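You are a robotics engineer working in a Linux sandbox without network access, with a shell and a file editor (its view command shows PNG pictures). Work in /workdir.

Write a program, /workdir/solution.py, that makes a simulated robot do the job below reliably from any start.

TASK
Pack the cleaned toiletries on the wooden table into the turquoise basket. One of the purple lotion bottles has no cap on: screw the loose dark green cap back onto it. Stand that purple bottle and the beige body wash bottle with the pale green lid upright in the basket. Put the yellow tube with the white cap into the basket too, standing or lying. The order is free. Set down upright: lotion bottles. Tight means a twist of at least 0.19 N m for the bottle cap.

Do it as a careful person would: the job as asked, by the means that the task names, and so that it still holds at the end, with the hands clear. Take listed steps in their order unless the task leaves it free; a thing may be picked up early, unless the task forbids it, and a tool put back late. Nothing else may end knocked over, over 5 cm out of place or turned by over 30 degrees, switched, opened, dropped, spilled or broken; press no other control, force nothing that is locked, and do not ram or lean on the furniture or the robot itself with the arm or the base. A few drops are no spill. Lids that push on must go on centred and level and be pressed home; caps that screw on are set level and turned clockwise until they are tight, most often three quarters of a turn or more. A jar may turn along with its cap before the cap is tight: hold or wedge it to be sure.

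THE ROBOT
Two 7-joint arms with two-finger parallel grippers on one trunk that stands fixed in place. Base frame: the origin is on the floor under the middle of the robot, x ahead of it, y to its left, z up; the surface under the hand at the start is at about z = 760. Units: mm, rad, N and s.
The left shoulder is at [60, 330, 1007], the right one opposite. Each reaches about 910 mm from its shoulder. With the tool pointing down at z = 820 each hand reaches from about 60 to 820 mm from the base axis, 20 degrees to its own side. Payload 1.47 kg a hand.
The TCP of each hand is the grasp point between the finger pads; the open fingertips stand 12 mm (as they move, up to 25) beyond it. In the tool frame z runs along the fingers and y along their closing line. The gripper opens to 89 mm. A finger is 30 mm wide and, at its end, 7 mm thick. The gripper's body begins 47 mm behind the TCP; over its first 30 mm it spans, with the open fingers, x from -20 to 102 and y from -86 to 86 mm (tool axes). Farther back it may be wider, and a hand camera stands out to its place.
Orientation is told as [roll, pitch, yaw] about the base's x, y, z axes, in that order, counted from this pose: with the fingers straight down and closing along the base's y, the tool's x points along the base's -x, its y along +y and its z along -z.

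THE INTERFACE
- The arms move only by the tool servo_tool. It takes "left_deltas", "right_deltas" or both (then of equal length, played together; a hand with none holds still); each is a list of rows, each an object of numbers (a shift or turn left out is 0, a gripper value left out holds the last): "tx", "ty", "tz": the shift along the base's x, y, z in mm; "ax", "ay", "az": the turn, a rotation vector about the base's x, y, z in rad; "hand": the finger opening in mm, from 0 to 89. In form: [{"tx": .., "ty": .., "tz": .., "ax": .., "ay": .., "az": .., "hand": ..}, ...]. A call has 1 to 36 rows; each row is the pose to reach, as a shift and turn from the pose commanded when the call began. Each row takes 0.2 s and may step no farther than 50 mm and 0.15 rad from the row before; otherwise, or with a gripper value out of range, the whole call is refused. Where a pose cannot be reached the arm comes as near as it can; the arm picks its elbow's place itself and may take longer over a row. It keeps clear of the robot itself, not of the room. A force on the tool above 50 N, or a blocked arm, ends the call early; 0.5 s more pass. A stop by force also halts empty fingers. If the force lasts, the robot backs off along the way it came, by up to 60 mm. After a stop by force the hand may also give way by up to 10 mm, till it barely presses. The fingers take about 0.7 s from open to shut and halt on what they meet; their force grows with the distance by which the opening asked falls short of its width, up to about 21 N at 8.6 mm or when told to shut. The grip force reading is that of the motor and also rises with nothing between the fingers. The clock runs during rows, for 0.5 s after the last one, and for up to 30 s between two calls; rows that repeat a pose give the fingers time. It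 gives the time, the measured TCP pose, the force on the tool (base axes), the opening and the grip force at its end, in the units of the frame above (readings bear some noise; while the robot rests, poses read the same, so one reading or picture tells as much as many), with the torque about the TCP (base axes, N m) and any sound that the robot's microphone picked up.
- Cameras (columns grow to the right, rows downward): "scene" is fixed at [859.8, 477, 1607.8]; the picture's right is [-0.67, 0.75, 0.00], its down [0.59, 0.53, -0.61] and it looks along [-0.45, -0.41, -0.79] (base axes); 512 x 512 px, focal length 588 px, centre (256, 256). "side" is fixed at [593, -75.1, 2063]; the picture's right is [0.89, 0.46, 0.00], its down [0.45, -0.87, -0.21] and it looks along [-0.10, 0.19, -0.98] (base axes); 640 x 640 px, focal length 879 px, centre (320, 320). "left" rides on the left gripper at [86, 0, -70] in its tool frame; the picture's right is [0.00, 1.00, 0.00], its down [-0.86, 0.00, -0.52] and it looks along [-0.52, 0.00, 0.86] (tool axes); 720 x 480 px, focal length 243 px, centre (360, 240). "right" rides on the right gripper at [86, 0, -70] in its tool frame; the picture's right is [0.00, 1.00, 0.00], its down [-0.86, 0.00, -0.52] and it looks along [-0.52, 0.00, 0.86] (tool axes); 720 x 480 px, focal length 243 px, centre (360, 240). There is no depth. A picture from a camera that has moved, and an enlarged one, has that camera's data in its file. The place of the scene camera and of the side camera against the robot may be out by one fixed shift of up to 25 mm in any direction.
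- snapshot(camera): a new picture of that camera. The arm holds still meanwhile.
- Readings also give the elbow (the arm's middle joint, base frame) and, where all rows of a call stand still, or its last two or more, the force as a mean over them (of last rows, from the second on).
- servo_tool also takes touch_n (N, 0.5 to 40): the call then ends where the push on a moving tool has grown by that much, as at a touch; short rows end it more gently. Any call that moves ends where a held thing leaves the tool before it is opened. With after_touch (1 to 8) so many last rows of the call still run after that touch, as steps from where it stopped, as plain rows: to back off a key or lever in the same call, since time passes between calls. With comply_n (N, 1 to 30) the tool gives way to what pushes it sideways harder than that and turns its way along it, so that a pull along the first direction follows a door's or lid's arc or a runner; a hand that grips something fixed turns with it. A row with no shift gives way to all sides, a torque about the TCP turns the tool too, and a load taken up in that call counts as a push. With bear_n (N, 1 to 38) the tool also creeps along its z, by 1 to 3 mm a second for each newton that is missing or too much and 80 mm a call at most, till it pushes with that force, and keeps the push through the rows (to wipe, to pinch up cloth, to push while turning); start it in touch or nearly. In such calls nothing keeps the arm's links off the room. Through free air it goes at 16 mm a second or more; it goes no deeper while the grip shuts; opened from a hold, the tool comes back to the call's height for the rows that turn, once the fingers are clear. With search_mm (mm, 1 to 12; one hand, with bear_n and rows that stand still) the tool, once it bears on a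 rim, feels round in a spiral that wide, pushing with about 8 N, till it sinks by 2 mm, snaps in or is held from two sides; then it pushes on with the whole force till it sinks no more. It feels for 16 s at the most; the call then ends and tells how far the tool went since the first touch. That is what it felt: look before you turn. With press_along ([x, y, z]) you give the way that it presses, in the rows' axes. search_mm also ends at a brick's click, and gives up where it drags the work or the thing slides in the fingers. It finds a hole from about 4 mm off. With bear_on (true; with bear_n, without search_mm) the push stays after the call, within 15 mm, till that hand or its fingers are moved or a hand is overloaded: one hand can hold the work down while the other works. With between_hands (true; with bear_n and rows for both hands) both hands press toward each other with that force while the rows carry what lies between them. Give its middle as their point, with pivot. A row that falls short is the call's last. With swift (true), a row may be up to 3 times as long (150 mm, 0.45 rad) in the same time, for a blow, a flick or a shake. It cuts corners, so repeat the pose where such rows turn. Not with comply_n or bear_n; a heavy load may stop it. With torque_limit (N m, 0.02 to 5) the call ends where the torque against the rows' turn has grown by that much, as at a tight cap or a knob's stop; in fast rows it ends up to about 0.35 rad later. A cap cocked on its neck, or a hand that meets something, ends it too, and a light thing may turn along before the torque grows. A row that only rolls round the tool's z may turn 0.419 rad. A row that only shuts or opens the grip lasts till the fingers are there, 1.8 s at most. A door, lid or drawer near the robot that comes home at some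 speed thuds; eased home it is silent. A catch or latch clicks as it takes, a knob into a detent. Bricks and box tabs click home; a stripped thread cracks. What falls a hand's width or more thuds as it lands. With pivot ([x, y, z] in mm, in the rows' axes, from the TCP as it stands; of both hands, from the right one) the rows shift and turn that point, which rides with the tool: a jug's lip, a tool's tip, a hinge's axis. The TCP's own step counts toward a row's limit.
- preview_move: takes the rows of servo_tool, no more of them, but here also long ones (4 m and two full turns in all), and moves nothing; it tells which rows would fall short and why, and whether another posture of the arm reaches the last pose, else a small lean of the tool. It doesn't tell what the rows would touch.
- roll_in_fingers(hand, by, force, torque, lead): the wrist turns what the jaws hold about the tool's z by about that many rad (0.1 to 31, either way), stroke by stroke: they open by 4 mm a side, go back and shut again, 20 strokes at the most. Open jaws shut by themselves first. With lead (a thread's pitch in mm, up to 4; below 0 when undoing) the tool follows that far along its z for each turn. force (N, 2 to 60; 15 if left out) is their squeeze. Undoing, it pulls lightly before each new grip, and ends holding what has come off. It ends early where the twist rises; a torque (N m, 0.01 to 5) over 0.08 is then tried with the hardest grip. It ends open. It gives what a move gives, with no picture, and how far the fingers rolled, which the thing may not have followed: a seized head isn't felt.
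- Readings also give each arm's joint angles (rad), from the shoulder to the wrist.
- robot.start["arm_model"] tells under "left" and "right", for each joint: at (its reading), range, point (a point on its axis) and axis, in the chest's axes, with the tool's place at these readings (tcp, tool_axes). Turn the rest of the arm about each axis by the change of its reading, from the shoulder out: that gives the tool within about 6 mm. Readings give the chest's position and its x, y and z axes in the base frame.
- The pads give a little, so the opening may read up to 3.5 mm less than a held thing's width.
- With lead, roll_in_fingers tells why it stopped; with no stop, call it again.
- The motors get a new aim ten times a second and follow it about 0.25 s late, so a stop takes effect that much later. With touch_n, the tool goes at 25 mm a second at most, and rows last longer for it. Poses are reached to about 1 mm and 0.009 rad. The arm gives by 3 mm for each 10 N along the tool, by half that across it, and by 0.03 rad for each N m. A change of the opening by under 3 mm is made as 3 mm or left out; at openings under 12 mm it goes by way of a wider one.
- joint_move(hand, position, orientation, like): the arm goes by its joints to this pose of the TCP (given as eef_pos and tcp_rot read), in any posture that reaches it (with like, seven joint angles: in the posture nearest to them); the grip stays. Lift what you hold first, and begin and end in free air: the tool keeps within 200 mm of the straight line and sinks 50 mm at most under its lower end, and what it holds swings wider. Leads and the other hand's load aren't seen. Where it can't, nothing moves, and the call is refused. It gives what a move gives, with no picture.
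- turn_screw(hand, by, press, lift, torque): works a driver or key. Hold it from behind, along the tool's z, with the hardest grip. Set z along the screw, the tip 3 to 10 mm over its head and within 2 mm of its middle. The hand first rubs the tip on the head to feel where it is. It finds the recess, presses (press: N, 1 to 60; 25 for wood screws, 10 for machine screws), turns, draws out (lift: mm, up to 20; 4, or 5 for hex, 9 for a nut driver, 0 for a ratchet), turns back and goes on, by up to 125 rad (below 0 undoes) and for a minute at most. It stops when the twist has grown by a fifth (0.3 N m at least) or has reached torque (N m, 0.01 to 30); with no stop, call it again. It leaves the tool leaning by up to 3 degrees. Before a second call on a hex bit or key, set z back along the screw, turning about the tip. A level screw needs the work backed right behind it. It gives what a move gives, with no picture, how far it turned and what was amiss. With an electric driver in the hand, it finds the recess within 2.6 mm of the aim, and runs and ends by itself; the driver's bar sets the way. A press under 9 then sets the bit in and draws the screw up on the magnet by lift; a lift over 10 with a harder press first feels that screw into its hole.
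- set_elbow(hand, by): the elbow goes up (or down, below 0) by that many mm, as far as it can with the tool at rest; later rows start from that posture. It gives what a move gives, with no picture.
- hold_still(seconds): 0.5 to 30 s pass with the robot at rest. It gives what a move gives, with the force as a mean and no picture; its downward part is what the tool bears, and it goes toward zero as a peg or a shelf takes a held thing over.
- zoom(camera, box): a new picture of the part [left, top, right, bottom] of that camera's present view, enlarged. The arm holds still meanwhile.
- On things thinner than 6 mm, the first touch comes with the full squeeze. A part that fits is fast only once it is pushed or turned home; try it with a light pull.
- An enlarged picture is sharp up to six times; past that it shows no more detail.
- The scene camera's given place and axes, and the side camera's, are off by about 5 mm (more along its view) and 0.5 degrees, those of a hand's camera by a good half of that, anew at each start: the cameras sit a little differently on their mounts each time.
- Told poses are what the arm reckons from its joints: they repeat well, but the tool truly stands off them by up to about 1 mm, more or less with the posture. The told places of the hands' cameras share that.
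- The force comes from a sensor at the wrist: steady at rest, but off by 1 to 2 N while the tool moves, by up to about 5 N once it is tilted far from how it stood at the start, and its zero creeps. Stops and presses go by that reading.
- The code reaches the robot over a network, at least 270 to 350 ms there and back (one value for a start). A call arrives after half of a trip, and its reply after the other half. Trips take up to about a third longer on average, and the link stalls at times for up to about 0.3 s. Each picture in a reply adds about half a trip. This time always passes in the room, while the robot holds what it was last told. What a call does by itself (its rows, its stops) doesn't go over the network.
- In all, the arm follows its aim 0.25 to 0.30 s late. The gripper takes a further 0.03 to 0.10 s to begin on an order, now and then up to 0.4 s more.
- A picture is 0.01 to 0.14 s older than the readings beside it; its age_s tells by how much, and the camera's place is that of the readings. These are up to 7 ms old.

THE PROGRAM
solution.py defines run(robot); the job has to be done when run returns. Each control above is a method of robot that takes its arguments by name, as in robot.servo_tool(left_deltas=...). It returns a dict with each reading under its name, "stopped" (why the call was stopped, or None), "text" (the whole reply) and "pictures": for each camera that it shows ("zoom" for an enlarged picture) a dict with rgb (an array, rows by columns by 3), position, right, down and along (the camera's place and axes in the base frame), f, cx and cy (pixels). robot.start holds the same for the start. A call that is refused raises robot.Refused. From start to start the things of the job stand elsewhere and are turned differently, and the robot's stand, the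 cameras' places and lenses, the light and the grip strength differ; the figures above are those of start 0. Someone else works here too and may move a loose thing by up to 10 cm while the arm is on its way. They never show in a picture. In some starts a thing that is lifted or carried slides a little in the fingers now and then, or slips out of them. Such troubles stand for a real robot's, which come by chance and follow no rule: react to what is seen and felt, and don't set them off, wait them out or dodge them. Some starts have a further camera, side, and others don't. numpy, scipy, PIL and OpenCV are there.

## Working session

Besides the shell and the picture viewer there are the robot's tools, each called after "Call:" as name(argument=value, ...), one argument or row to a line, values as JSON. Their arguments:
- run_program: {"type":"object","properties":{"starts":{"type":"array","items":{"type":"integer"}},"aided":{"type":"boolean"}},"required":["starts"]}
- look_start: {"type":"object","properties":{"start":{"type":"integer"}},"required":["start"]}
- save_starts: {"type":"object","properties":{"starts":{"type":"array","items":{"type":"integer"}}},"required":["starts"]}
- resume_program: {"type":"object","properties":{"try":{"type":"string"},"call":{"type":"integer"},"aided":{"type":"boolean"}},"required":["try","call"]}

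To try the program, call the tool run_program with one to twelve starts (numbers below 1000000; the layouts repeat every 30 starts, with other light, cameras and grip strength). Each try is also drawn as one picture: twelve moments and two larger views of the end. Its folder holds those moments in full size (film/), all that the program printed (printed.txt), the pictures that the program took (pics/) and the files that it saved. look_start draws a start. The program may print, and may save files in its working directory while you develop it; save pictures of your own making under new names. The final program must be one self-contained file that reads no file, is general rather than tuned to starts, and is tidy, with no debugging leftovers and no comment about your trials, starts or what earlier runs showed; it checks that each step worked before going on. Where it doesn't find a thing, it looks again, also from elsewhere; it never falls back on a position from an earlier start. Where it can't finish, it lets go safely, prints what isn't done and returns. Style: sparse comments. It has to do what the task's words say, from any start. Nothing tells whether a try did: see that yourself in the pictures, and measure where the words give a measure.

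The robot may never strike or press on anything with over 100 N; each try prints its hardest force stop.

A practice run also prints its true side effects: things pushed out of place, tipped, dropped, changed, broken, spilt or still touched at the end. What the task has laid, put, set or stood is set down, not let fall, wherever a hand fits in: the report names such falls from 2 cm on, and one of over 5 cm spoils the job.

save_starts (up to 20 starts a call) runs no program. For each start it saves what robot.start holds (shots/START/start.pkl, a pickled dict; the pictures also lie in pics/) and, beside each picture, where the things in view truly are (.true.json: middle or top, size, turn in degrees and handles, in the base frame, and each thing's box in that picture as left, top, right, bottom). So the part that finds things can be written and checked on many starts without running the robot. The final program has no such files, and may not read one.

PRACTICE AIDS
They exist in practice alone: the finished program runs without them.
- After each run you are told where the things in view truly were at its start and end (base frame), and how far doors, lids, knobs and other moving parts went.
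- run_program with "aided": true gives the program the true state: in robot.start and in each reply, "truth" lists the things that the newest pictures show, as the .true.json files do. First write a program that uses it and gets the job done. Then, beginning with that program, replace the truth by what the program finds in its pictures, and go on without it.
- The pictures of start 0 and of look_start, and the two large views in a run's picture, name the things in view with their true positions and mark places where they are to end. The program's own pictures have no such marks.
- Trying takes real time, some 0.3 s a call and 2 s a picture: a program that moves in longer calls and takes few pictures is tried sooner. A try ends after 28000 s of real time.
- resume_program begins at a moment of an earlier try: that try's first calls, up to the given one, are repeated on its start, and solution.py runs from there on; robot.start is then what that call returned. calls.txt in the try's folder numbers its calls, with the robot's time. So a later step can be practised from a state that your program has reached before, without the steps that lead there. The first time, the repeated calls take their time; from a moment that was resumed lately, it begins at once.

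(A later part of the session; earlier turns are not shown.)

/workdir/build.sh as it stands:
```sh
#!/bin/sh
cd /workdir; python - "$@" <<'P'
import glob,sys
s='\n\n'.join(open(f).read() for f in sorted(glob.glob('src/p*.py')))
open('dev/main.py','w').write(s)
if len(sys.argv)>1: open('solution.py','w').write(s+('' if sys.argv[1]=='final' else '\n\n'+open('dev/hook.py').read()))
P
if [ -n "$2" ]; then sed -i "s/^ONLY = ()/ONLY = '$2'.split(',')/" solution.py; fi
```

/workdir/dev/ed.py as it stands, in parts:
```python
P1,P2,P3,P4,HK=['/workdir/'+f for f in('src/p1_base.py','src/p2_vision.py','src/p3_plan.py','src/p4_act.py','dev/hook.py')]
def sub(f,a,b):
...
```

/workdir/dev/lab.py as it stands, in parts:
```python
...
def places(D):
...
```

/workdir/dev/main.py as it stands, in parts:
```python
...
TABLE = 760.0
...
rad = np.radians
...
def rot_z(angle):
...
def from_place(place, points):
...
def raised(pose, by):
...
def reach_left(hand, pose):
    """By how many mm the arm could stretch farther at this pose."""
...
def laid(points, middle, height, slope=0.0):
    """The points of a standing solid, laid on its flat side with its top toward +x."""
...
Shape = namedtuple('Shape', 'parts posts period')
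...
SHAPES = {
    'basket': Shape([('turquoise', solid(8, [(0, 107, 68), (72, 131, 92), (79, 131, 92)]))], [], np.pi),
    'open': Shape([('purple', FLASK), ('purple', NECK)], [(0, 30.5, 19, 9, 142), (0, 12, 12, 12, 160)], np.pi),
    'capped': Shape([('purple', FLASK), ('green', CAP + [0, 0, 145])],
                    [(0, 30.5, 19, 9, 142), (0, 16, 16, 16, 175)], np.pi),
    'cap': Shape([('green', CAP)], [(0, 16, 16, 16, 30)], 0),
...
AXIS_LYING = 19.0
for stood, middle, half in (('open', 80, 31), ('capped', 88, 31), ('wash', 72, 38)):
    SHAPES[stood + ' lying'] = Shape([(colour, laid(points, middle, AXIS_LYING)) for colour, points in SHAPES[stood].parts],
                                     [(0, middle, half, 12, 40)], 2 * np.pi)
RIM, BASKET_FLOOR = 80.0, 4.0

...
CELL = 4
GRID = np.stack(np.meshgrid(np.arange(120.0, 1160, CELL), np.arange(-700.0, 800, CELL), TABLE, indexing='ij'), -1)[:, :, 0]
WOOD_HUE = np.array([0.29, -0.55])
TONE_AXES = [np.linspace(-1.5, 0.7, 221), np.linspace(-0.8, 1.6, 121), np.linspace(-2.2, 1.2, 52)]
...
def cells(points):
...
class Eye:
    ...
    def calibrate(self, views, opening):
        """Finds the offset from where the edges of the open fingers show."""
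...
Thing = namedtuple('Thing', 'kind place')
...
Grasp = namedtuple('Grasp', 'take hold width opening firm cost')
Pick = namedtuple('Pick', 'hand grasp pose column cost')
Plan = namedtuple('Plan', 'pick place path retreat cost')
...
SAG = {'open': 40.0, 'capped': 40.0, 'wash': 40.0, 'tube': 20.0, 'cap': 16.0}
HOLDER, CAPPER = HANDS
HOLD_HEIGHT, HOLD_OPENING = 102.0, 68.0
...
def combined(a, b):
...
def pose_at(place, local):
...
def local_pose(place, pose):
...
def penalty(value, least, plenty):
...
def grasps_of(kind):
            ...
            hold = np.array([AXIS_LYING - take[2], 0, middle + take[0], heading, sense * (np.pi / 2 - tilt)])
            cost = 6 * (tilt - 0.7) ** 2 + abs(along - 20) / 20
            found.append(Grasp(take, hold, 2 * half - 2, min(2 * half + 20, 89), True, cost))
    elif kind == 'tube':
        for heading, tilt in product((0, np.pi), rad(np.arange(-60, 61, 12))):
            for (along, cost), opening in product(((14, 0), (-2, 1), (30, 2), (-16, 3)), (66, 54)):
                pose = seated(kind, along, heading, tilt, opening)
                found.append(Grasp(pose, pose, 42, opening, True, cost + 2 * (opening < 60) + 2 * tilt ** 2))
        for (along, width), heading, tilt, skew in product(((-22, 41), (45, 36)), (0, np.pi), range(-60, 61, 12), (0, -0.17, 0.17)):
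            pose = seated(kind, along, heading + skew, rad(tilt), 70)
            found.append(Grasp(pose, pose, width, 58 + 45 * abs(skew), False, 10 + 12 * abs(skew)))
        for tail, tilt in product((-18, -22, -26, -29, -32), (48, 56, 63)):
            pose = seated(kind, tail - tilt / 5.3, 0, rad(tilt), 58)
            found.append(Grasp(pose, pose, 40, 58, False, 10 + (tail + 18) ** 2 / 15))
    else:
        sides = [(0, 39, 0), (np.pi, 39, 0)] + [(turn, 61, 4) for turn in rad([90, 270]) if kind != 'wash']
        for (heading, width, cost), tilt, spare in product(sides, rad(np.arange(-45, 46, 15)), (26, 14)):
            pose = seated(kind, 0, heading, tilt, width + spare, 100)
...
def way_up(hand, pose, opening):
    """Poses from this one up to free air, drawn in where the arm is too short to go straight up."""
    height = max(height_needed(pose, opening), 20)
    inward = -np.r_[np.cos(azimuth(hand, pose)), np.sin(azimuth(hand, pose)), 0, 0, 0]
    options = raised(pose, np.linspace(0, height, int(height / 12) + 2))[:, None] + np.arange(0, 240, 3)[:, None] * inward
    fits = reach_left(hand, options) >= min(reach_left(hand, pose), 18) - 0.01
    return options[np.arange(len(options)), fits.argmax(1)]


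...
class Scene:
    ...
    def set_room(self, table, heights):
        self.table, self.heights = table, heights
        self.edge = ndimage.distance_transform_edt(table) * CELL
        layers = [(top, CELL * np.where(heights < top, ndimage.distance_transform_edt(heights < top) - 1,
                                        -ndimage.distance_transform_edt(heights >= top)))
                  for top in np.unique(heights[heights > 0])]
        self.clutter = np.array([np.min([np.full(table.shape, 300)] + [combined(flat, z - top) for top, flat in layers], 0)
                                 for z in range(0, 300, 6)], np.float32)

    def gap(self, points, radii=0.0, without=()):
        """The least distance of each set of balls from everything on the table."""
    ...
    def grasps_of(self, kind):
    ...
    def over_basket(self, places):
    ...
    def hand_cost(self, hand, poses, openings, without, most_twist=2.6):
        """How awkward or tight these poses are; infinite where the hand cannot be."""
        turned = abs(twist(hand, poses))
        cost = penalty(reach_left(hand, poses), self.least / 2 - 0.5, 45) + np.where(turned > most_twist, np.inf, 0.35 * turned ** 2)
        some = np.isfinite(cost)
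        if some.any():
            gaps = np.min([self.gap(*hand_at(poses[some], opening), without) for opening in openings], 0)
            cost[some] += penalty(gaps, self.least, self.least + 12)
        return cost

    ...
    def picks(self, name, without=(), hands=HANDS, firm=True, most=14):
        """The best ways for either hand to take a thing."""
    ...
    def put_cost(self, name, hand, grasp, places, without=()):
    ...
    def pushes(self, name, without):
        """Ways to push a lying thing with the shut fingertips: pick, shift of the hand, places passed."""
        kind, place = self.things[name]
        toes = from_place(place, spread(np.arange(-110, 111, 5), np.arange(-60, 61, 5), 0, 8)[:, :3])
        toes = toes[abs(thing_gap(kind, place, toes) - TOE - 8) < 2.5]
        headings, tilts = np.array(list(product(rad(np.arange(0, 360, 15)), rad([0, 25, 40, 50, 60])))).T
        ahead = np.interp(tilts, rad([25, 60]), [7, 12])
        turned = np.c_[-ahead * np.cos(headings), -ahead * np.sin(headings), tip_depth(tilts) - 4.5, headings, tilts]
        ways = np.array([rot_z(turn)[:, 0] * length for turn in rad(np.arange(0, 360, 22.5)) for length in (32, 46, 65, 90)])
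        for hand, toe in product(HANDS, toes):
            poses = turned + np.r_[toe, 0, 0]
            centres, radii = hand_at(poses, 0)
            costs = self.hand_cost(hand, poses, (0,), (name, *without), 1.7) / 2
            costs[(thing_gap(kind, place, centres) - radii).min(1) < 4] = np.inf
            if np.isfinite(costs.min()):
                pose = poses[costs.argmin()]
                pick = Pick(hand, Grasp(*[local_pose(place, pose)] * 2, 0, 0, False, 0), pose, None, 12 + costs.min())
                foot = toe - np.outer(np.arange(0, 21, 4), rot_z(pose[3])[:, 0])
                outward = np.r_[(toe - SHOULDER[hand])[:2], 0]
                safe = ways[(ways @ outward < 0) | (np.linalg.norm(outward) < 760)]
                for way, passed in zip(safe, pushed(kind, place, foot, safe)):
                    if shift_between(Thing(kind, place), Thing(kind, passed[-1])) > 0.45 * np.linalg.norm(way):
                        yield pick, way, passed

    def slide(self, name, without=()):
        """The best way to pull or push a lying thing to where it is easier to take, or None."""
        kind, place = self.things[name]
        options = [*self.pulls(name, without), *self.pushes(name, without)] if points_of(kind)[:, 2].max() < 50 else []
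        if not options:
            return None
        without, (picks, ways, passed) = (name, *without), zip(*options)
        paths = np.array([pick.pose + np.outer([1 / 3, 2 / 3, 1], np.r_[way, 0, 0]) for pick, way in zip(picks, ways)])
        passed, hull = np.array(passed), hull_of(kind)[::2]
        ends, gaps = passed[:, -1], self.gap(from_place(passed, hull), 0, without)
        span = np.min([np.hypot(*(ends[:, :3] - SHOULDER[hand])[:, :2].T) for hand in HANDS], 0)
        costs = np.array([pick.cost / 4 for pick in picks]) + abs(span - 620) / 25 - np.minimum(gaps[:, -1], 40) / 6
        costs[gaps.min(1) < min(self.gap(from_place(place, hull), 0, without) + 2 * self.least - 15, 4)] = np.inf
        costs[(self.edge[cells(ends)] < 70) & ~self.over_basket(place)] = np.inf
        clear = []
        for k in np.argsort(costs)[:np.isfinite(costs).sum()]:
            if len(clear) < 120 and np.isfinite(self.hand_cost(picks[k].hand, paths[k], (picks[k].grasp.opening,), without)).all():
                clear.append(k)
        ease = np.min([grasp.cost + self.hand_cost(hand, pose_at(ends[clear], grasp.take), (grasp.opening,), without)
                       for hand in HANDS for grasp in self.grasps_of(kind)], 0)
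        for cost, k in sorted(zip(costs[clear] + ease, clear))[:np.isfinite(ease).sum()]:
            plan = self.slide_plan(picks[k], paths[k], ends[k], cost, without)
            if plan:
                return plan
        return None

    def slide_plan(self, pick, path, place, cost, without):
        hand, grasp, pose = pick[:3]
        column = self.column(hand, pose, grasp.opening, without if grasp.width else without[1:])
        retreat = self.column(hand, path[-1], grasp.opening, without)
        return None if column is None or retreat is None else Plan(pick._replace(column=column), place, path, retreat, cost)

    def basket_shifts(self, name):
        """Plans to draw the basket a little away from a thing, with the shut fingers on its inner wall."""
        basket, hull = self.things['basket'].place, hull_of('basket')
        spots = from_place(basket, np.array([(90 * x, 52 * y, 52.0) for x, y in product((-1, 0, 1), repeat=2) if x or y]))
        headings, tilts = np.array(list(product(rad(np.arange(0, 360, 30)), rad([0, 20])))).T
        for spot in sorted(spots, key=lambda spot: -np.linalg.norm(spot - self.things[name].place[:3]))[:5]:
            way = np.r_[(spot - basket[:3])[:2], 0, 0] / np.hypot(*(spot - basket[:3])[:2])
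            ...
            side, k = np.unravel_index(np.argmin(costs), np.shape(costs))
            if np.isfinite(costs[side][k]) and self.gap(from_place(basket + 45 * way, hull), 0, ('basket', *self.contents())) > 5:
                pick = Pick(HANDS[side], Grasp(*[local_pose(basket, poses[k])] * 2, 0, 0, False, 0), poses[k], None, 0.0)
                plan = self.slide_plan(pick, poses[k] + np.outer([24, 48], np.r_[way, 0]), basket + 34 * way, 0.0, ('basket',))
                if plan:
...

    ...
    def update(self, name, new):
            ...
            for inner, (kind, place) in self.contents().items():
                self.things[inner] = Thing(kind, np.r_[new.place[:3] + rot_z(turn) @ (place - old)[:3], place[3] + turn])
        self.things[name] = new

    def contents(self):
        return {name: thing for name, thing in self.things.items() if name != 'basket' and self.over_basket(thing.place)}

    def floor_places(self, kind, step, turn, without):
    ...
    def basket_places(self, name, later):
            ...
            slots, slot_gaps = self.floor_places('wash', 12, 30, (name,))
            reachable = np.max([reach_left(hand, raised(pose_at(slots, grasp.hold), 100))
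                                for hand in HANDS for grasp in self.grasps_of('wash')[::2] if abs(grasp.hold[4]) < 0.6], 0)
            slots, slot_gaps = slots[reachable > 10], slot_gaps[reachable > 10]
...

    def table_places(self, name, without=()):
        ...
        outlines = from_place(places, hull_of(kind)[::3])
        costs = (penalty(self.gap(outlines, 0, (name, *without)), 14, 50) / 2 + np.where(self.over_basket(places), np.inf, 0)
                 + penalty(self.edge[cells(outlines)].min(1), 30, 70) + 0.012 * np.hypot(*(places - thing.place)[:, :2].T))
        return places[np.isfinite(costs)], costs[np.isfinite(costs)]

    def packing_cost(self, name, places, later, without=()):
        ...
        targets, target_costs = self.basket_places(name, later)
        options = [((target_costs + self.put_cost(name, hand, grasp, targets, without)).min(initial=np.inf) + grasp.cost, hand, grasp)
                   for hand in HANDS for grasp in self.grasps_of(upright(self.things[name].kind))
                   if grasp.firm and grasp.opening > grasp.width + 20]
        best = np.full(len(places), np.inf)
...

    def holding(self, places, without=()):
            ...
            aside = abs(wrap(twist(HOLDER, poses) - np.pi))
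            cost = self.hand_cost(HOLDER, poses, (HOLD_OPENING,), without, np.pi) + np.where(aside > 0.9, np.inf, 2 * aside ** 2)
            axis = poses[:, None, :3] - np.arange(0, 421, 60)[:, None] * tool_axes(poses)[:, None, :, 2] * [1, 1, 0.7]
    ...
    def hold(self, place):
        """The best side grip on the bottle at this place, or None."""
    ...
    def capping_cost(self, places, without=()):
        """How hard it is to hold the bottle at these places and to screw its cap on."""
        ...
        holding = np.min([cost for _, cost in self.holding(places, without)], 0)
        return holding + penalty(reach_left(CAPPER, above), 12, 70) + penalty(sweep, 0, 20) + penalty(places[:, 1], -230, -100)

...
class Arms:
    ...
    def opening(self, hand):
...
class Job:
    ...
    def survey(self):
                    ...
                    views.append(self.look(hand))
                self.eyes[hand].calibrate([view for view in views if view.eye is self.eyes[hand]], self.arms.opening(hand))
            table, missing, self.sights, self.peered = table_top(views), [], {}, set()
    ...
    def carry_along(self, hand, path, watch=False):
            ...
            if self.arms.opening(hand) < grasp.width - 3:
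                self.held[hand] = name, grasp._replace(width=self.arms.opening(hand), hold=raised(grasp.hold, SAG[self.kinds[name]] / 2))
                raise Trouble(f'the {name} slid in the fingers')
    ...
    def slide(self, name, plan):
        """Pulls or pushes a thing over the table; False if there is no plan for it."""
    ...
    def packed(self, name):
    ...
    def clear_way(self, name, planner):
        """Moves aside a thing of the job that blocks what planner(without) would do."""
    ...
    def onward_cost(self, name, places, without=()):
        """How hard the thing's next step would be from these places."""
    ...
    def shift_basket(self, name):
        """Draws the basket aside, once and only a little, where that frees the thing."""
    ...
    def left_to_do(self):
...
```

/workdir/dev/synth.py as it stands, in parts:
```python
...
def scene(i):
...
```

```bash
cd /workdir && cat -n src/p4_act.py | sed -n 345,670p
```

```text
   345	
   346	    def set_down(self, hand, place):
   347	        """Lowers the load until it stands, and lets go."""
   348	        name, grasp = self.held[hand]
   349	        end, sag = pose_at(place, grasp.hold), SAG[self.kinds[name]]
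   350	        if not self.carry(hand, raised(end, min(sag, self.arms.pose(hand)[2] - end[2])), 5, touch_n=4):
   351	            self.carry(hand, raised(end, -sag), 2, touch_n=2.5)
   352	        if self.arms.pose(hand)[2] > end[2] + sag + 8:
   353	            self.carry(hand, raised(self.arms.pose(hand), 25))
   354	            raise Trouble(f'something is in the way under the {name}')
   355	        self.arms.grip(hand, min(self.arms.opening(hand) + RELEASE + 1, 89))
   356	        del self.held[hand]
   357	        self.sights.pop(name, None)
   358	        self.scene.things[name] = Thing(self.kinds[name], place)
   359	
   360	    def deliver(self, name, plan, places):
   361	        hand = plan.pick.hand
   362	        for _ in range(4):
   363	            if self.carry_along(hand, plan.path, watch=True):
   364	                break
   365	            plan = self.scene.transfer(name, [self.holding(hand)], *places())
   366	            if not plan:
   367	                raise Trouble(f'no place is left for the {name}')
   368	        else:
   369	            raise Trouble('things keep moving')
   370	        self.set_down(hand, plan.place)
   371	        self.arms.follow(hand, plan.retreat[plan.retreat[:, 2] > self.arms.pose(hand)[2] + 3], 12)
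   372	        self.observe(hand, name)
   373	
   374	    def move(self, name, places):
   375	        """Takes a thing to the best of the places that places() gives; False if there is no way."""
   376	        def planner():
   377	            picks = self.scene.picks(name)
   378	            return self.scene.transfer(name, picks, *places()) if picks else None
   379	
   380	        plan = planner()
   381	        if not plan:
   382	            return False
   383	        plan = self.take(name, planner, plan)
   384	        if plan:
   385	            self.deliver(name, plan, places)
   386	        return True
   387	
   388	    def slide(self, name, plan):
   389	        """Pulls or pushes a thing over the table; False if there is no plan for it."""
   390	        if not plan:
   391	            return False
   392	        arms, (hand, grasp) = self.arms, plan.pick[:2]
   393	        arms.rest(other(hand))
   394	        if self.approach(name, plan.pick):
   395	            self.shut_on(name, hand, grasp)
   396	            start, shift = arms.pose(hand), plan.path[-1] - plan.pick.pose
   397	            arms.follow(hand, raised(start + shift, 1.5 if grasp.width else 0), 5, touch_n=6)
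   398	            if grasp.width:
   399	                arms.grip(hand, grasp.opening)
   400	            else:
   401	                arms.follow(hand, arms.pose(hand) - 6 * shift / np.linalg.norm(shift))
   402	            self.scene.update(name, self.scene.things[name]._replace(place=plan.place))
   403	            self.sights[name] = []
   404	            self.rise(hand)
   405	            self.observe(hand, name)
   406	        return True
   407	
   408	    def put_away(self, hand):
   409	        """Sets the load down right where it is, or else on the nearest open spot."""
   410	        (name, grasp), scene = self.held[hand], self.scene
   411	        kind, place = self.kinds[name], place_under(self.arms.pose(hand), grasp.hold)
   412	        scene.things[name] = Thing(kind, place)
   413	        below = scene.standing(name, place)
   414	        level = abs(self.arms.pose(hand)[4] - grasp.hold[4]) < 0.05
   415	        if level and scene.is_free(name, below) and np.isfinite(scene.put_cost(name, hand, grasp, below[None])[0]):
   416	            return self.set_down(hand, below)
   417	        for scene.least in (6.0, 2.5):
   418	            plan = scene.transfer(name, [self.holding(hand)], *scene.table_places(name))
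   419	            if plan:
   420	                return self.deliver(name, plan, lambda: scene.table_places(name))
   421	        self.carry(hand, raised(self.arms.pose(hand), -300), 5, touch_n=3)
   422	        del self.held[hand]
   423	
   424	    def let_go(self):
   425	        """Sets down what is still held and takes the hands up."""
   426	        for hand in (CAPPER, HOLDER):
   427	            if hand in self.held:
   428	                self.put_away(hand)
   429	            if self.arms.reading[hand + '_grasp_force'] > 5:
   430	                self.arms.grip(hand, min(self.arms.opening(hand) + 24, 89))
   431	            self.rise(hand)
   432	            if len(self.scene.busy_arm):
   433	                self.arms.rest(hand)
   434	        self.scene.busy_arm = ()
   435	
   436	    # ------------------------------------------------------------ packing
   437	
   438	    def packed(self, name):
   439	        thing = self.scene.things.get(name)
   440	        return bool(thing) and thing.kind == self.kinds[name] and self.scene.over_basket(thing.place)
   441	
   442	    def clear_way(self, name, planner):
   443	        """Moves aside a thing of the job that blocks what planner(without) would do."""
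   444	        scene = self.scene
   445	        loose = [n for n in scene.things if n not in (name, 'basket') and not self.packed(n)]
   446	        for without in [(n,) for n in loose] + [tuple(loose)] * (len(loose) > 1):
   447	            plan = planner(without)
   448	            if not plan:
   449	                continue
   450	            centres, radii = swept(plan, self.kinds[name])
   451	            for blocker in without:
   452	                kind, place = scene.things[blocker]
   453	
   454	                def aside():
   455	                    places, costs = scene.table_places(blocker)
   456	                    gaps = (thing_gap(upright(kind), places, centres) - radii).min(-1)
   457	                    return places, costs + penalty(gaps, 20, 50) + np.minimum(self.onward_cost(blocker, places), 30) / 2
   458	
   459	                if (thing_gap(kind, place, centres) - radii).min() < 20 and self.move(blocker, aside):
   460	                    return True
   461	        return False
   462	
   463	    def still_to_pack(self, name):
   464	        return sum(n != name and not self.packed(n) for n in ('wash', 'bottle'))
   465	
   466	    def onward_cost(self, name, places, without=()):
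   467	        """How hard the thing's next step would be from these places."""
   468	        if name == 'cap':
   469	            above = pose_at(places, np.array([0, 0, 250, 0, 0]))
   470	            return penalty(reach_left(CAPPER, above), 20, 90) + penalty(-places[:, 1], 30, 200)
   471	        if name == 'bottle' and not self.tight:
   472	            return self.scene.capping_cost(places, without)
   473	        return self.scene.packing_cost(name, places, self.still_to_pack(name), without)
   474	
   475	    def staging(self, name, without=()):
   476	        places, costs = self.scene.table_places(name, without)
   477	        here = self.scene.things[name]
   478	        same = (np.hypot(*(places - here.place)[:, :2].T) < 35) & (abs(wrap(places[:, 3] - here.place[3])) < 0.3)
   479	        return places, costs + self.onward_cost(name, places, without) + np.where(same & (here.kind == self.kinds[name]), np.inf, 0)
   480	
   481	    def shift_basket(self, name):
   482	        """Draws the basket aside, once and only a little, where that frees the thing."""
   483	        scene = self.scene
   484	        if self.basket_shifted or 'basket' not in scene.things or scene.picks(name):
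   485	            return False
   486	        for plan in scene.basket_shifts(name):
   487	            trial = scene.changed('basket', plan.place)
   488	            if trial.picks(name) or trial.slide(name):
   489	                self.basket_shifted = True
   490	                return self.slide('basket', plan)
   491	        return False
   492	
   493	    def restage(self, name):
   494	        """Moves the thing to where its next step is easier, or moves aside what keeps it from that."""
   495	        scene = self.scene
   496	
   497	        def unblocked(without):
   498	            picks = scene.picks(name, without)
   499	            return picks and scene.transfer(name, picks, *self.staging(name, without), without)
   500	
   501	        return (self.move(name, lambda: self.staging(name)) or self.clear_way(name, unblocked)
   502	                or self.slide(name, scene.slide(name)) or self.clear_way(name, lambda without: scene.slide(name, without))
   503	                or self.shift_basket(name))
   504	
   505	    def pack(self, name):
   506	        """One step toward having the thing in the basket: straight in, or by way of the table."""
   507	        scene = self.scene
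   508	        for scene.least in (6.0, 2.5):
   509	            if self.move(name, lambda: scene.basket_places(name, self.still_to_pack(name))) or self.restage(name):
   510	                return
   511	        if not self.peer(name) and not self.unpack(name):
   512	            raise NoWay(f'found no way to pack the {name}')
   513	
   514	    def unpack(self, name):
   515	        """Takes a thing out of the basket again if there is no room left for this one."""
   516	        others = [n for n in ('bottle', 'wash', 'tube') if n != name and n in self.scene.contents()]
   517	        if not others or np.isfinite(self.staging(name)[1]).any():
   518	            return False
   519	        return any(self.move(n, lambda: self.scene.table_places(n)) for n in others)
   520	
   521	    # ------------------------------------------------------------ capping
   522	
   523	    def cap(self):
   524	        """One step toward a tight cap: making room for both hands, or screwing it on."""
   525	        scene = self.scene
   526	        bottle = scene.things['bottle']
   527	        for scene.least in (6.0, 2.5):
   528	            if not scene.picks('cap', hands=[CAPPER]):
   529	                if self.restage('cap'):
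   530	                    return
   531	                continue
   532	            here = scene.capping_cost(bottle.place[None])[0] if bottle.kind == 'open' and scene.hold(bottle.place) else np.inf
   533	            best = scene.stations()[1].min(initial=np.inf) / 2
   534	            if here > best + 3 and self.move('bottle', scene.stations):
   535	                return
   536	            if np.isfinite(here):
   537	                return self.screw()
   538	            if self.restage('bottle' if np.isfinite(best) else 'cap'):
   539	                return
   540	        if not self.peer('cap') and not self.peer('bottle'):
   541	            raise NoWay('found no way to cap the bottle')
   542	
   543	    def steady_bottle(self):
   544	        """Takes hold of the bottle from the side; False if something has moved meanwhile."""
   545	        arms, scene = self.arms, self.scene
   546	        pick = scene.hold(scene.things['bottle'].place)
   547	        arms.rest(CAPPER)
   548	        if not self.approach('bottle', pick, watcher=CAPPER):
   549	            return False
   550	        self.shut_on('bottle', HOLDER, pick.grasp)
   551	        scene.busy_arm = arms.balls(HOLDER)
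   552	        pose, place = arms.pose(HOLDER), scene.things['bottle'].place
   553	        across = tool_axes(pose)[:, 1]
   554	        scene.things['bottle'] = Thing('open', place + np.r_[across * ((pose[:3] - place[:3]) @ across), 0])
   555	        return True
   556	
   557	    def screw(self):
   558	        arms, scene = self.arms, self.scene
   559	        if not self.steady_bottle():
   560	            return
   561	        neck = scene.things['bottle'].place
   562	
   563	        def planner():
   564	            places = spread(neck[0], neck[1], rad(np.arange(0, 360, 30)), TABLE + CAP_ABOVE)
   565	            return scene.transfer('cap', scene.picks('cap', hands=[CAPPER]), places, np.zeros(len(places)))
   566	
   567	        plan = planner()
   568	        plan = plan and self.take('cap', planner, plan)
   569	        if not plan:
   570	            raise Trouble('the cap cannot be taken while the bottle is held')
   571	        seat = np.r_[neck[:2], arms.pose(CAPPER)[2] + CAP_SEATED, plan.path[-1, 3:]]
   572	        self.carry_along(CAPPER, plan.path)
   573	        self.seat_cap(seat)
   574	        if arms.pose(CAPPER)[2] > seat[2] + 3:
   575	            arms.grip(CAPPER, 46)
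   576	            arms.follow(CAPPER, np.r_[arms.pose(CAPPER)[:2], seat[2:]], 3, touch_n=4)
   577	        self.tighten()
   578	        self.kinds['bottle'], self.tight = 'capped', True
   579	        del self.kinds['cap'], scene.things['cap']
   580	        scene.things['bottle'] = Thing('capped', np.r_[arms.pose(CAPPER)[:2], neck[2:]])
   581	        self.let_go()
   582	
   583	    def seat_cap(self, seat):
   584	        """Lowers the cap onto the neck, feeling round if it lands on the rim."""
   585	        arms = self.arms
   586	        along = np.r_[rot_z(arms.pose(HOLDER)[3])[:, 0], 0, 0]
   587	        for aside in (0, 5, -5):
   588	            self.carry(CAPPER, raised(seat + aside * along, 36), 10, touch_n=4)
   589	            self.carry(CAPPER, raised(seat + aside * along, -5), 1.5, touch_n=2.5)
   590	            touched = arms.pose(CAPPER)[2]
   591	            if touched < seat[2] + 9:
   592	                return
   593	            arms.call('servo_tool', **{CAPPER + '_deltas': [{}] * 5}, bear_n=8, search_mm=5)
   594	            if arms.pose(CAPPER)[2] < touched - 7:
   595	                return
   596	            self.carry(CAPPER, np.r_[arms.pose(CAPPER)[:2], seat[2] + 36, seat[3:]], 10)
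   597	        raise Trouble('the cap did not go onto the neck')
   598	
   599	    def roll(self, by):
   600	        """Turns the cap; gives how far the fingers rolled, and whether the twist asked for was reached."""
   601	        reply = self.arms.call('roll_in_fingers', hand=CAPPER, by=by, force=20, torque=TWIST, lead=3 * np.sign(by))
   602	        rolled = re.search(r'rolled: *-?([\d.]+)', reply['text'])
   603	        return float(rolled.group(1)) if rolled else 0.0, 'torque' in (reply['stopped'] or '')
   604	
   605	    def tighten(self):
   606	        """Screws the cap tight; one that jams early or never grips is taken off again."""
   607	        rolled, firm = self.roll(14.0)
   608	        if firm and rolled > 3.5:
   609	            del self.held[CAPPER]
   610	            return
   611	        self.roll(-rolled - 4)
   612	        self.arms.grip(CAPPER, 0)
   613	        self.carry(CAPPER, raised(self.arms.pose(CAPPER), 30), 5, touch_n=8)
   614	        raise Trouble('the cap did not screw on')
   615	
   616	    # ------------------------------------------------------------ the whole
   617	
   618	    def left_to_do(self):
   619	        done = {'tube': self.packed('tube'), 'wash': self.packed('wash'), 'cap': self.tight, 'bottle': self.packed('bottle')}
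   620	        return [step for step in done if not done[step]]
   621	
   622	    def next_step(self, tries):
   623	        needs = {'cap': {'cap', 'bottle'}}
   624	        steps = [step for step in self.left_to_do() if tries[step] < 14 and (step != 'bottle' or self.tight)
   625	                 and needs.get(step, {step, 'basket'}) <= set(self.scene.things)]
   626	        return steps[0] if steps else None
   627	
   628	    def work(self):
   629	        tries, lost = Counter(), True
   630	        for _ in range(60):
   631	            try:
   632	                fresh = lost
   633	                if lost:
   634	                    self.let_go()
   635	                    self.survey()
   636	                    lost = False
   637	                step = self.next_step(tries)
   638	                if step:
   639	                    tries[step] += 1
   640	                    self.cap() if step == 'cap' else self.pack(step)
   641	                elif fresh:
   642	                    return
   643	                elif self.left_to_do():
   644	                    lost = True
   645	                else:
   646	                    self.inspect()
   647	                    if not self.left_to_do():
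   648	                        return
   649	            except Trouble as trouble:
   650	                print('Looking again:', trouble)
   651	                if isinstance(trouble, NoWay):
   652	                    tries[step] += 5
   653	                lost = True
   654	        with suppress(Trouble):
   655	            self.let_go()
   656	
   657	
   658	def run(robot):
   659	    job = Job(robot)
   660	    job.work()
   661	    left = job.left_to_do()
   662	    print('Not done: ' + ', '.join(left) if left else 'All is packed, and the cap is tight.')
```

```bash
cd /workdir && ./build.sh && cp dev/main.py /tmp/before.py && cp -r src /tmp/src_before && cat dev/ed.py && cd dev && python - <<'E'
from ed import *
sub(P1, """    SHAPES[stood + ' lying'] = Shape([(colour, laid(points, middle, AXIS_LYING)) for colour, points in SHAPES[stood].parts],
                                     [(0, middle, half, 12, 40)], 2 * np.pi)""",
"""    SHAPES[stood + ' lying'] = Shape(
        [(colour, laid(points, middle, AXIS_LYING)) for colour, points in SHAPES[stood].parts],
        [(0, middle, half, 12, 40)], 2 * np.pi)""")
sub(P2, """GRID = np.stack(np.meshgrid(np.arange(120.0, 1160, CELL), np.arange(-700.0, 800, CELL), TABLE, indexing='ij'), -1)[:, :, 0]""",
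"""GRID = np.stack(np.meshgrid(np.arange(120.0, 1160, CELL), np.arange(-700.0, 800, CELL), TABLE, indexing='ij'),
                -1)[:, :, 0]""")
sub(P3, """        for (along, width), heading, tilt, skew in product(((-22, 41), (45, 36)), (0, np.pi), range(-60, 61, 12), (0, -0.17, 0.17)):""",
"""        for (along, width), heading, tilt, skew in product(((-22, 41), (45, 36)), (0, np.pi), range(-60, 61, 12),
                                                           (0, -0.17, 0.17)):""")
sub(P3, """    options = raised(pose, np.linspace(0, height, int(height / 12) + 2))[:, None] + np.arange(0, 240, 3)[:, None] * inward""",
"""    options = (raised(pose, np.linspace(0, height, int(height / 12) + 2))[:, None]
               + np.arange(0, 240, 3)[:, None] * inward)""")
sub(P3, """        self.clutter = np.array([np.min([np.full(table.shape, 300)] + [combined(flat, z - top) for top, flat in layers], 0)
                                 for z in range(0, 300, 6)], np.float32)""",
"""        self.clutter = np.array([np.min([np.full(table.shape, 300)]
                                        + [combined(flat, z - top) for top, flat in layers], 0)
                                 for z in range(0, 300, 6)], np.float32)""")
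sub(P3, """        cost = penalty(reach_left(hand, poses), self.least / 2 - 0.5, 45) + np.where(turned > most_twist, np.inf, 0.35 * turned ** 2)""",
"""        cost = (penalty(reach_left(hand, poses), self.least / 2 - 0.5, 45)
                + np.where(turned > most_twist, np.inf, 0.35 * turned ** 2))""")
sub(P3, """        ways = np.array([rot_z(turn)[:, 0] * length for turn in rad(np.arange(0, 360, 22.5)) for length in (32, 46, 65, 90)])""",
"""        ways = np.array([rot_z(turn)[:, 0] * length
                         for turn in rad(np.arange(0, 360, 22.5)) for length in (32, 46, 65, 90)])""")
sub(P3, """            if len(clear) < 120 and np.isfinite(self.hand_cost(picks[k].hand, paths[k], (picks[k].grasp.opening,), without)).all():""",
"""            if (len(clear) < 120
                    and np.isfinite(self.hand_cost(picks[k].hand, paths[k], (picks[k].grasp.opening,), without)).all()):""")
sub(P3, """        return None if column is None or retreat is None else Plan(pick._replace(column=column), place, path, retreat, cost)""",
"""        if column is None or retreat is None:
            return None
        return Plan(pick._replace(column=column), place, path, retreat, cost)""")
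sub(P3, """        spots = from_place(basket, np.array([(90 * x, 52 * y, 52.0) for x, y in product((-1, 0, 1), repeat=2) if x or y]))""",
"""        spots = from_place(basket, np.array([(90 * x, 52 * y, 52.0)
                                             for x, y in product((-1, 0, 1), repeat=2) if x or y]))""")
sub(P3, """            if np.isfinite(costs[side][k]) and self.gap(from_place(basket + 45 * way, hull), 0, ('basket', *self.contents())) > 5:
                pick = Pick(HANDS[side], Grasp(*[local_pose(basket, poses[k])] * 2, 0, 0, False, 0), poses[k], None, 0.0)
                plan = self.slide_plan(pick, poses[k] + np.outer([24, 48], np.r_[way, 0]), basket + 34 * way, 0.0, ('basket',))""",
"""            room = self.gap(from_place(basket + 45 * way, hull), 0, ('basket', *self.contents()))
            if np.isfinite(costs[side][k]) and room > 5:
                grasp = Grasp(*[local_pose(basket, poses[k])] * 2, 0, 0, False, 0)
                pick, path = Pick(HANDS[side], grasp, poses[k], None, 0.0), poses[k] + np.outer([24, 48], np.r_[way, 0])
                plan = self.slide_plan(pick, path, basket + 34 * way, 0.0, ('basket',))""")
sub(P3, """                self.things[inner] = Thing(kind, np.r_[new.place[:3] + rot_z(turn) @ (place - old)[:3], place[3] + turn])""",
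"""                position = new.place[:3] + rot_z(turn) @ (place - old)[:3]
                self.things[inner] = Thing(kind, np.r_[position, place[3] + turn])""")
sub(P3, """        return {name: thing for name, thing in self.things.items() if name != 'basket' and self.over_basket(thing.place)}""",
"""        return {name: thing for name, thing in self.things.items()
                if name != 'basket' and self.over_basket(thing.place)}""")
sub(P3, """            reachable = np.max([reach_left(hand, raised(pose_at(slots, grasp.hold), 100))
                                for hand in HANDS for grasp in self.grasps_of('wash')[::2] if abs(grasp.hold[4]) < 0.6], 0)""",
"""            reachable = np.max([reach_left(hand, raised(pose_at(slots, grasp.hold), 100)) for hand in HANDS
                                for grasp in self.grasps_of('wash')[::2] if abs(grasp.hold[4]) < 0.6], 0)""")
sub(P3, """        costs = (penalty(self.gap(outlines, 0, (name, *without)), 14, 50) / 2 + np.where(self.over_basket(places), np.inf, 0)
                 + penalty(self.edge[cells(outlines)].min(1), 30, 70) + 0.012 * np.hypot(*(places - thing.place)[:, :2].T))""",
"""        costs = (penalty(self.gap(outlines, 0, (name, *without)), 14, 50) / 2
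                 + np.where(self.over_basket(places), np.inf, 0)
                 + penalty(self.edge[cells(outlines)].min(1), 30, 70)
                 + 0.012 * np.hypot(*(places - thing.place)[:, :2].T))""")
sub(P3, """        options = [((target_costs + self.put_cost(name, hand, grasp, targets, without)).min(initial=np.inf) + grasp.cost, hand, grasp)
""",
"""        options = [((target_costs + self.put_cost(name, hand, grasp, targets, without)).min(initial=np.inf)
                    + grasp.cost, hand, grasp)
""")
sub(P3, """            cost = self.hand_cost(HOLDER, poses, (HOLD_OPENING,), without, np.pi) + np.where(aside > 0.9, np.inf, 2 * aside ** 2)""",
"""            cost = (self.hand_cost(HOLDER, poses, (HOLD_OPENING,), without, np.pi)
                    + np.where(aside > 0.9, np.inf, 2 * aside ** 2))""")
sub(P3, """        return holding + penalty(reach_left(CAPPER, above), 12, 70) + penalty(sweep, 0, 20) + penalty(places[:, 1], -230, -100)""",
"""        return (holding + penalty(reach_left(CAPPER, above), 12, 70) + penalty(sweep, 0, 20)
                + penalty(places[:, 1], -230, -100))""")
sub(P4, """                self.eyes[hand].calibrate([view for view in views if view.eye is self.eyes[hand]], self.arms.opening(hand))""",
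"""                eye = self.eyes[hand]
                eye.calibrate([view for view in views if view.eye is eye], self.arms.opening(hand))""")
sub(P4, """                self.held[hand] = name, grasp._replace(width=self.arms.opening(hand), hold=raised(grasp.hold, SAG[self.kinds[name]] / 2))""",
"""                hold = raised(grasp.hold, SAG[self.kinds[name]] / 2)
                self.held[hand] = name, grasp._replace(width=self.arms.opening(hand), hold=hold)""")
sub(P4, """        return places, costs + self.onward_cost(name, places, without) + np.where(same & (here.kind == self.kinds[name]), np.inf, 0)""",
"""        costs = costs + self.onward_cost(name, places, without)
        return places, costs + np.where(same & (here.kind == self.kinds[name]), np.inf, 0)""")
sub(P4, """                or self.slide(name, scene.slide(name)) or self.clear_way(name, lambda without: scene.slide(name, without))
                or self.shift_basket(name))""",
"""                or self.slide(name, scene.slide(name))
                or self.clear_way(name, lambda without: scene.slide(name, without)) or self.shift_basket(name))""")
sub(P4, """            here = scene.capping_cost(bottle.place[None])[0] if bottle.kind == 'open' and scene.hold(bottle.place) else np.inf""",
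"""            holdable = bottle.kind == 'open' and scene.hold(bottle.place)
            here = scene.capping_cost(bottle.place[None])[0] if holdable else np.inf""")
sub(P4, """        done = {'tube': self.packed('tube'), 'wash': self.packed('wash'), 'cap': self.tight, 'bottle': self.packed('bottle')}
        return [step for step in done if not done[step]]""",
"""        return [step for step in ('tube', 'wash', 'cap', 'bottle')
                if not (self.tight if step == 'cap' else self.packed(step))]""")
sub(P4, """        needs = {'cap': {'cap', 'bottle'}}
        steps = [step for step in self.left_to_do() if tries[step] < 14 and (step != 'bottle' or self.tight)
                 and needs.get(step, {step, 'basket'}) <= set(self.scene.things)]""",
"""        steps = [step for step in self.left_to_do() if tries[step] < 14 and (step != 'bottle' or self.tight)
                 and {step, 'basket', 'bottle' if step == 'cap' else step} <= set(self.scene.things)]""")
E
cd /workdir && ./build.sh && awk 'length>120 {print FILENAME": "FNR": "length}' src/*.py; python - <<'E'
import ast,difflib
a=ast.unparse(ast.parse(open('/tmp/before.py').read())).splitlines()
b=ast.unparse(ast.parse(open('/workdir/dev/main.py').read())).splitlines()
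for l in difflib.unified_diff(a,b,lineterm='',n=0): print(l[:200])
E
```

```text
P1,P2,P3,P4,HK=['/workdir/'+f for f in('src/p1_base.py','src/p2_vision.py','src/p3_plan.py','src/p4_act.py','dev/hook.py')]
def sub(f,a,b):
    s=open(f).read(); assert s.count(a)==1,(f,a,s.count(a)); open(f,'w').write(s.replace(a,b))
def between(f,a,b,new):
    s=open(f).read(); i=s.index(a); j=s.index(b,i) if b else len(s); open(f,'w').write(s[:i]+new+s[j:])
--- 
+++ 
@@ -798 +798,3 @@
-        return None if column is None or retreat is None else Plan(pick._replace(column=column), place, path, retreat, cost)
+        if column is None or retreat is None:
+            return None
+        return Plan(pick._replace(column=column), place, path, retreat, cost)
@@ -810,3 +812,5 @@
-            if np.isfinite(costs[side][k]) and self.gap(from_place(basket + 45 * way, hull), 0, ('basket', *self.contents())) > 5:
-                pick = Pick(HANDS[side], Grasp(*[local_pose(basket, poses[k])] * 2, 0, 0, False, 0), poses[k], None, 0.0)
-                plan = self.slide_plan(pick, poses[k] + np.outer([24, 48], np.r_[way, 0]), basket + 34 * way, 0.0, ('basket',))
+            room = self.gap(from_place(basket + 45 * way, hull), 0, ('basket', *self.contents()))
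+            if np.isfinite(costs[side][k]) and room > 5:
+                grasp = Grasp(*[local_pose(basket, poses[k])] * 2, 0, 0, False, 0)
+                pick, path = (Pick(HANDS[side], grasp, poses[k], None, 0.0), poses[k] + np.outer([24, 48], np.r_[way, 0]))
+                plan = self.slide_plan(pick, path, basket + 34 * way, 0.0, ('basket',))
@@ -829 +833,2 @@
-                self.things[inner] = Thing(kind, np.r_[new.place[:3] + rot_z(turn) @ (place - old)[:3], place[3] + turn])
+                position = new.place[:3] + rot_z(turn) @ (place - old)[:3]
+                self.things[inner] = Thing(kind, np.r_[position, place[3] + turn])
@@ -1086 +1091,2 @@
-                self.eyes[hand].calibrate([view for view in views if view.eye is self.eyes[hand]], self.arms.opening(hand))
+                eye = self.eyes[hand]
+                eye.calibrate([view for view in views if view.eye is eye], self.arms.opening(hand))
@@ -1238 +1244,2 @@
-                self.held[hand] = (name, grasp._replace(width=self.arms.opening(hand), hold=raised(grasp.hold, SAG[self.kinds[name]] / 2)))
+                hold = raised(grasp.hold, SAG[self.kinds[name]] / 2)
+                self.held[hand] = (name, grasp._replace(width=self.arms.opening(hand), hold=hold))
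@@ -1379 +1386,2 @@
-        return (places, costs + self.onward_cost(name, places, without) + np.where(same & (here.kind == self.kinds[name]), np.inf, 0))
+        costs = costs + self.onward_cost(name, places, without)
+        return (places, costs + np.where(same & (here.kind == self.kinds[name]), np.inf, 0))
@@ -1427 +1435,2 @@
-            here = scene.capping_cost(bottle.place[None])[0] if bottle.kind == 'open' and scene.hold(bottle.place) else np.inf
+            holdable = bottle.kind == 'open' and scene.hold(bottle.place)
+            here = scene.capping_cost(bottle.place[None])[0] if holdable else np.inf
@@ -1511,2 +1520 @@
-        done = {'tube': self.packed('tube'), 'wash': self.packed('wash'), 'cap': self.tight, 'bottle': self.packed('bottle')}
-        return [step for step in done if not done[step]]
+        return [step for step in ('tube', 'wash', 'cap', 'bottle') if not (self.tight if step == 'cap' else self.packed(step))]
@@ -1515,2 +1523 @@
-        needs = {'cap': {'cap', 'bottle'}}
-        steps = [step for step in self.left_to_do() if tries[step] < 14 and (step != 'bottle' or self.tight) and (needs.get(step, {step, 'basket'}) <= set(self.scene.things))]
+        steps = [step for step in self.left_to_do() if tries[step] < 14 and (step != 'bottle' or self.tight) and ({step, 'basket', 'bottle' if step == 'cap' else step} <= set(self.scene.things))]
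```

```bash
cd /workdir && ./build.sh final && python -c "import solution; print('ok')" && grep -n "truth\|open(\|FAKE\|log" solution.py | head; wc solution.py; rm -rf __pycache__
```

```text
ok
225:# Colours as (log R/G, log B/G, log brightness) less those of the table: share, mean, spread, correlations.
290:        logs = np.log(cv2.GaussianBlur(picture['rgb'].astype(np.float32), (0, 0), 0.8) + 4)
291:        tone = np.stack([logs[..., 0] - logs[..., 1], logs[..., 2] - logs[..., 1], logs.mean(-1)], -1)
 1750 10069 86969 solution.py
```

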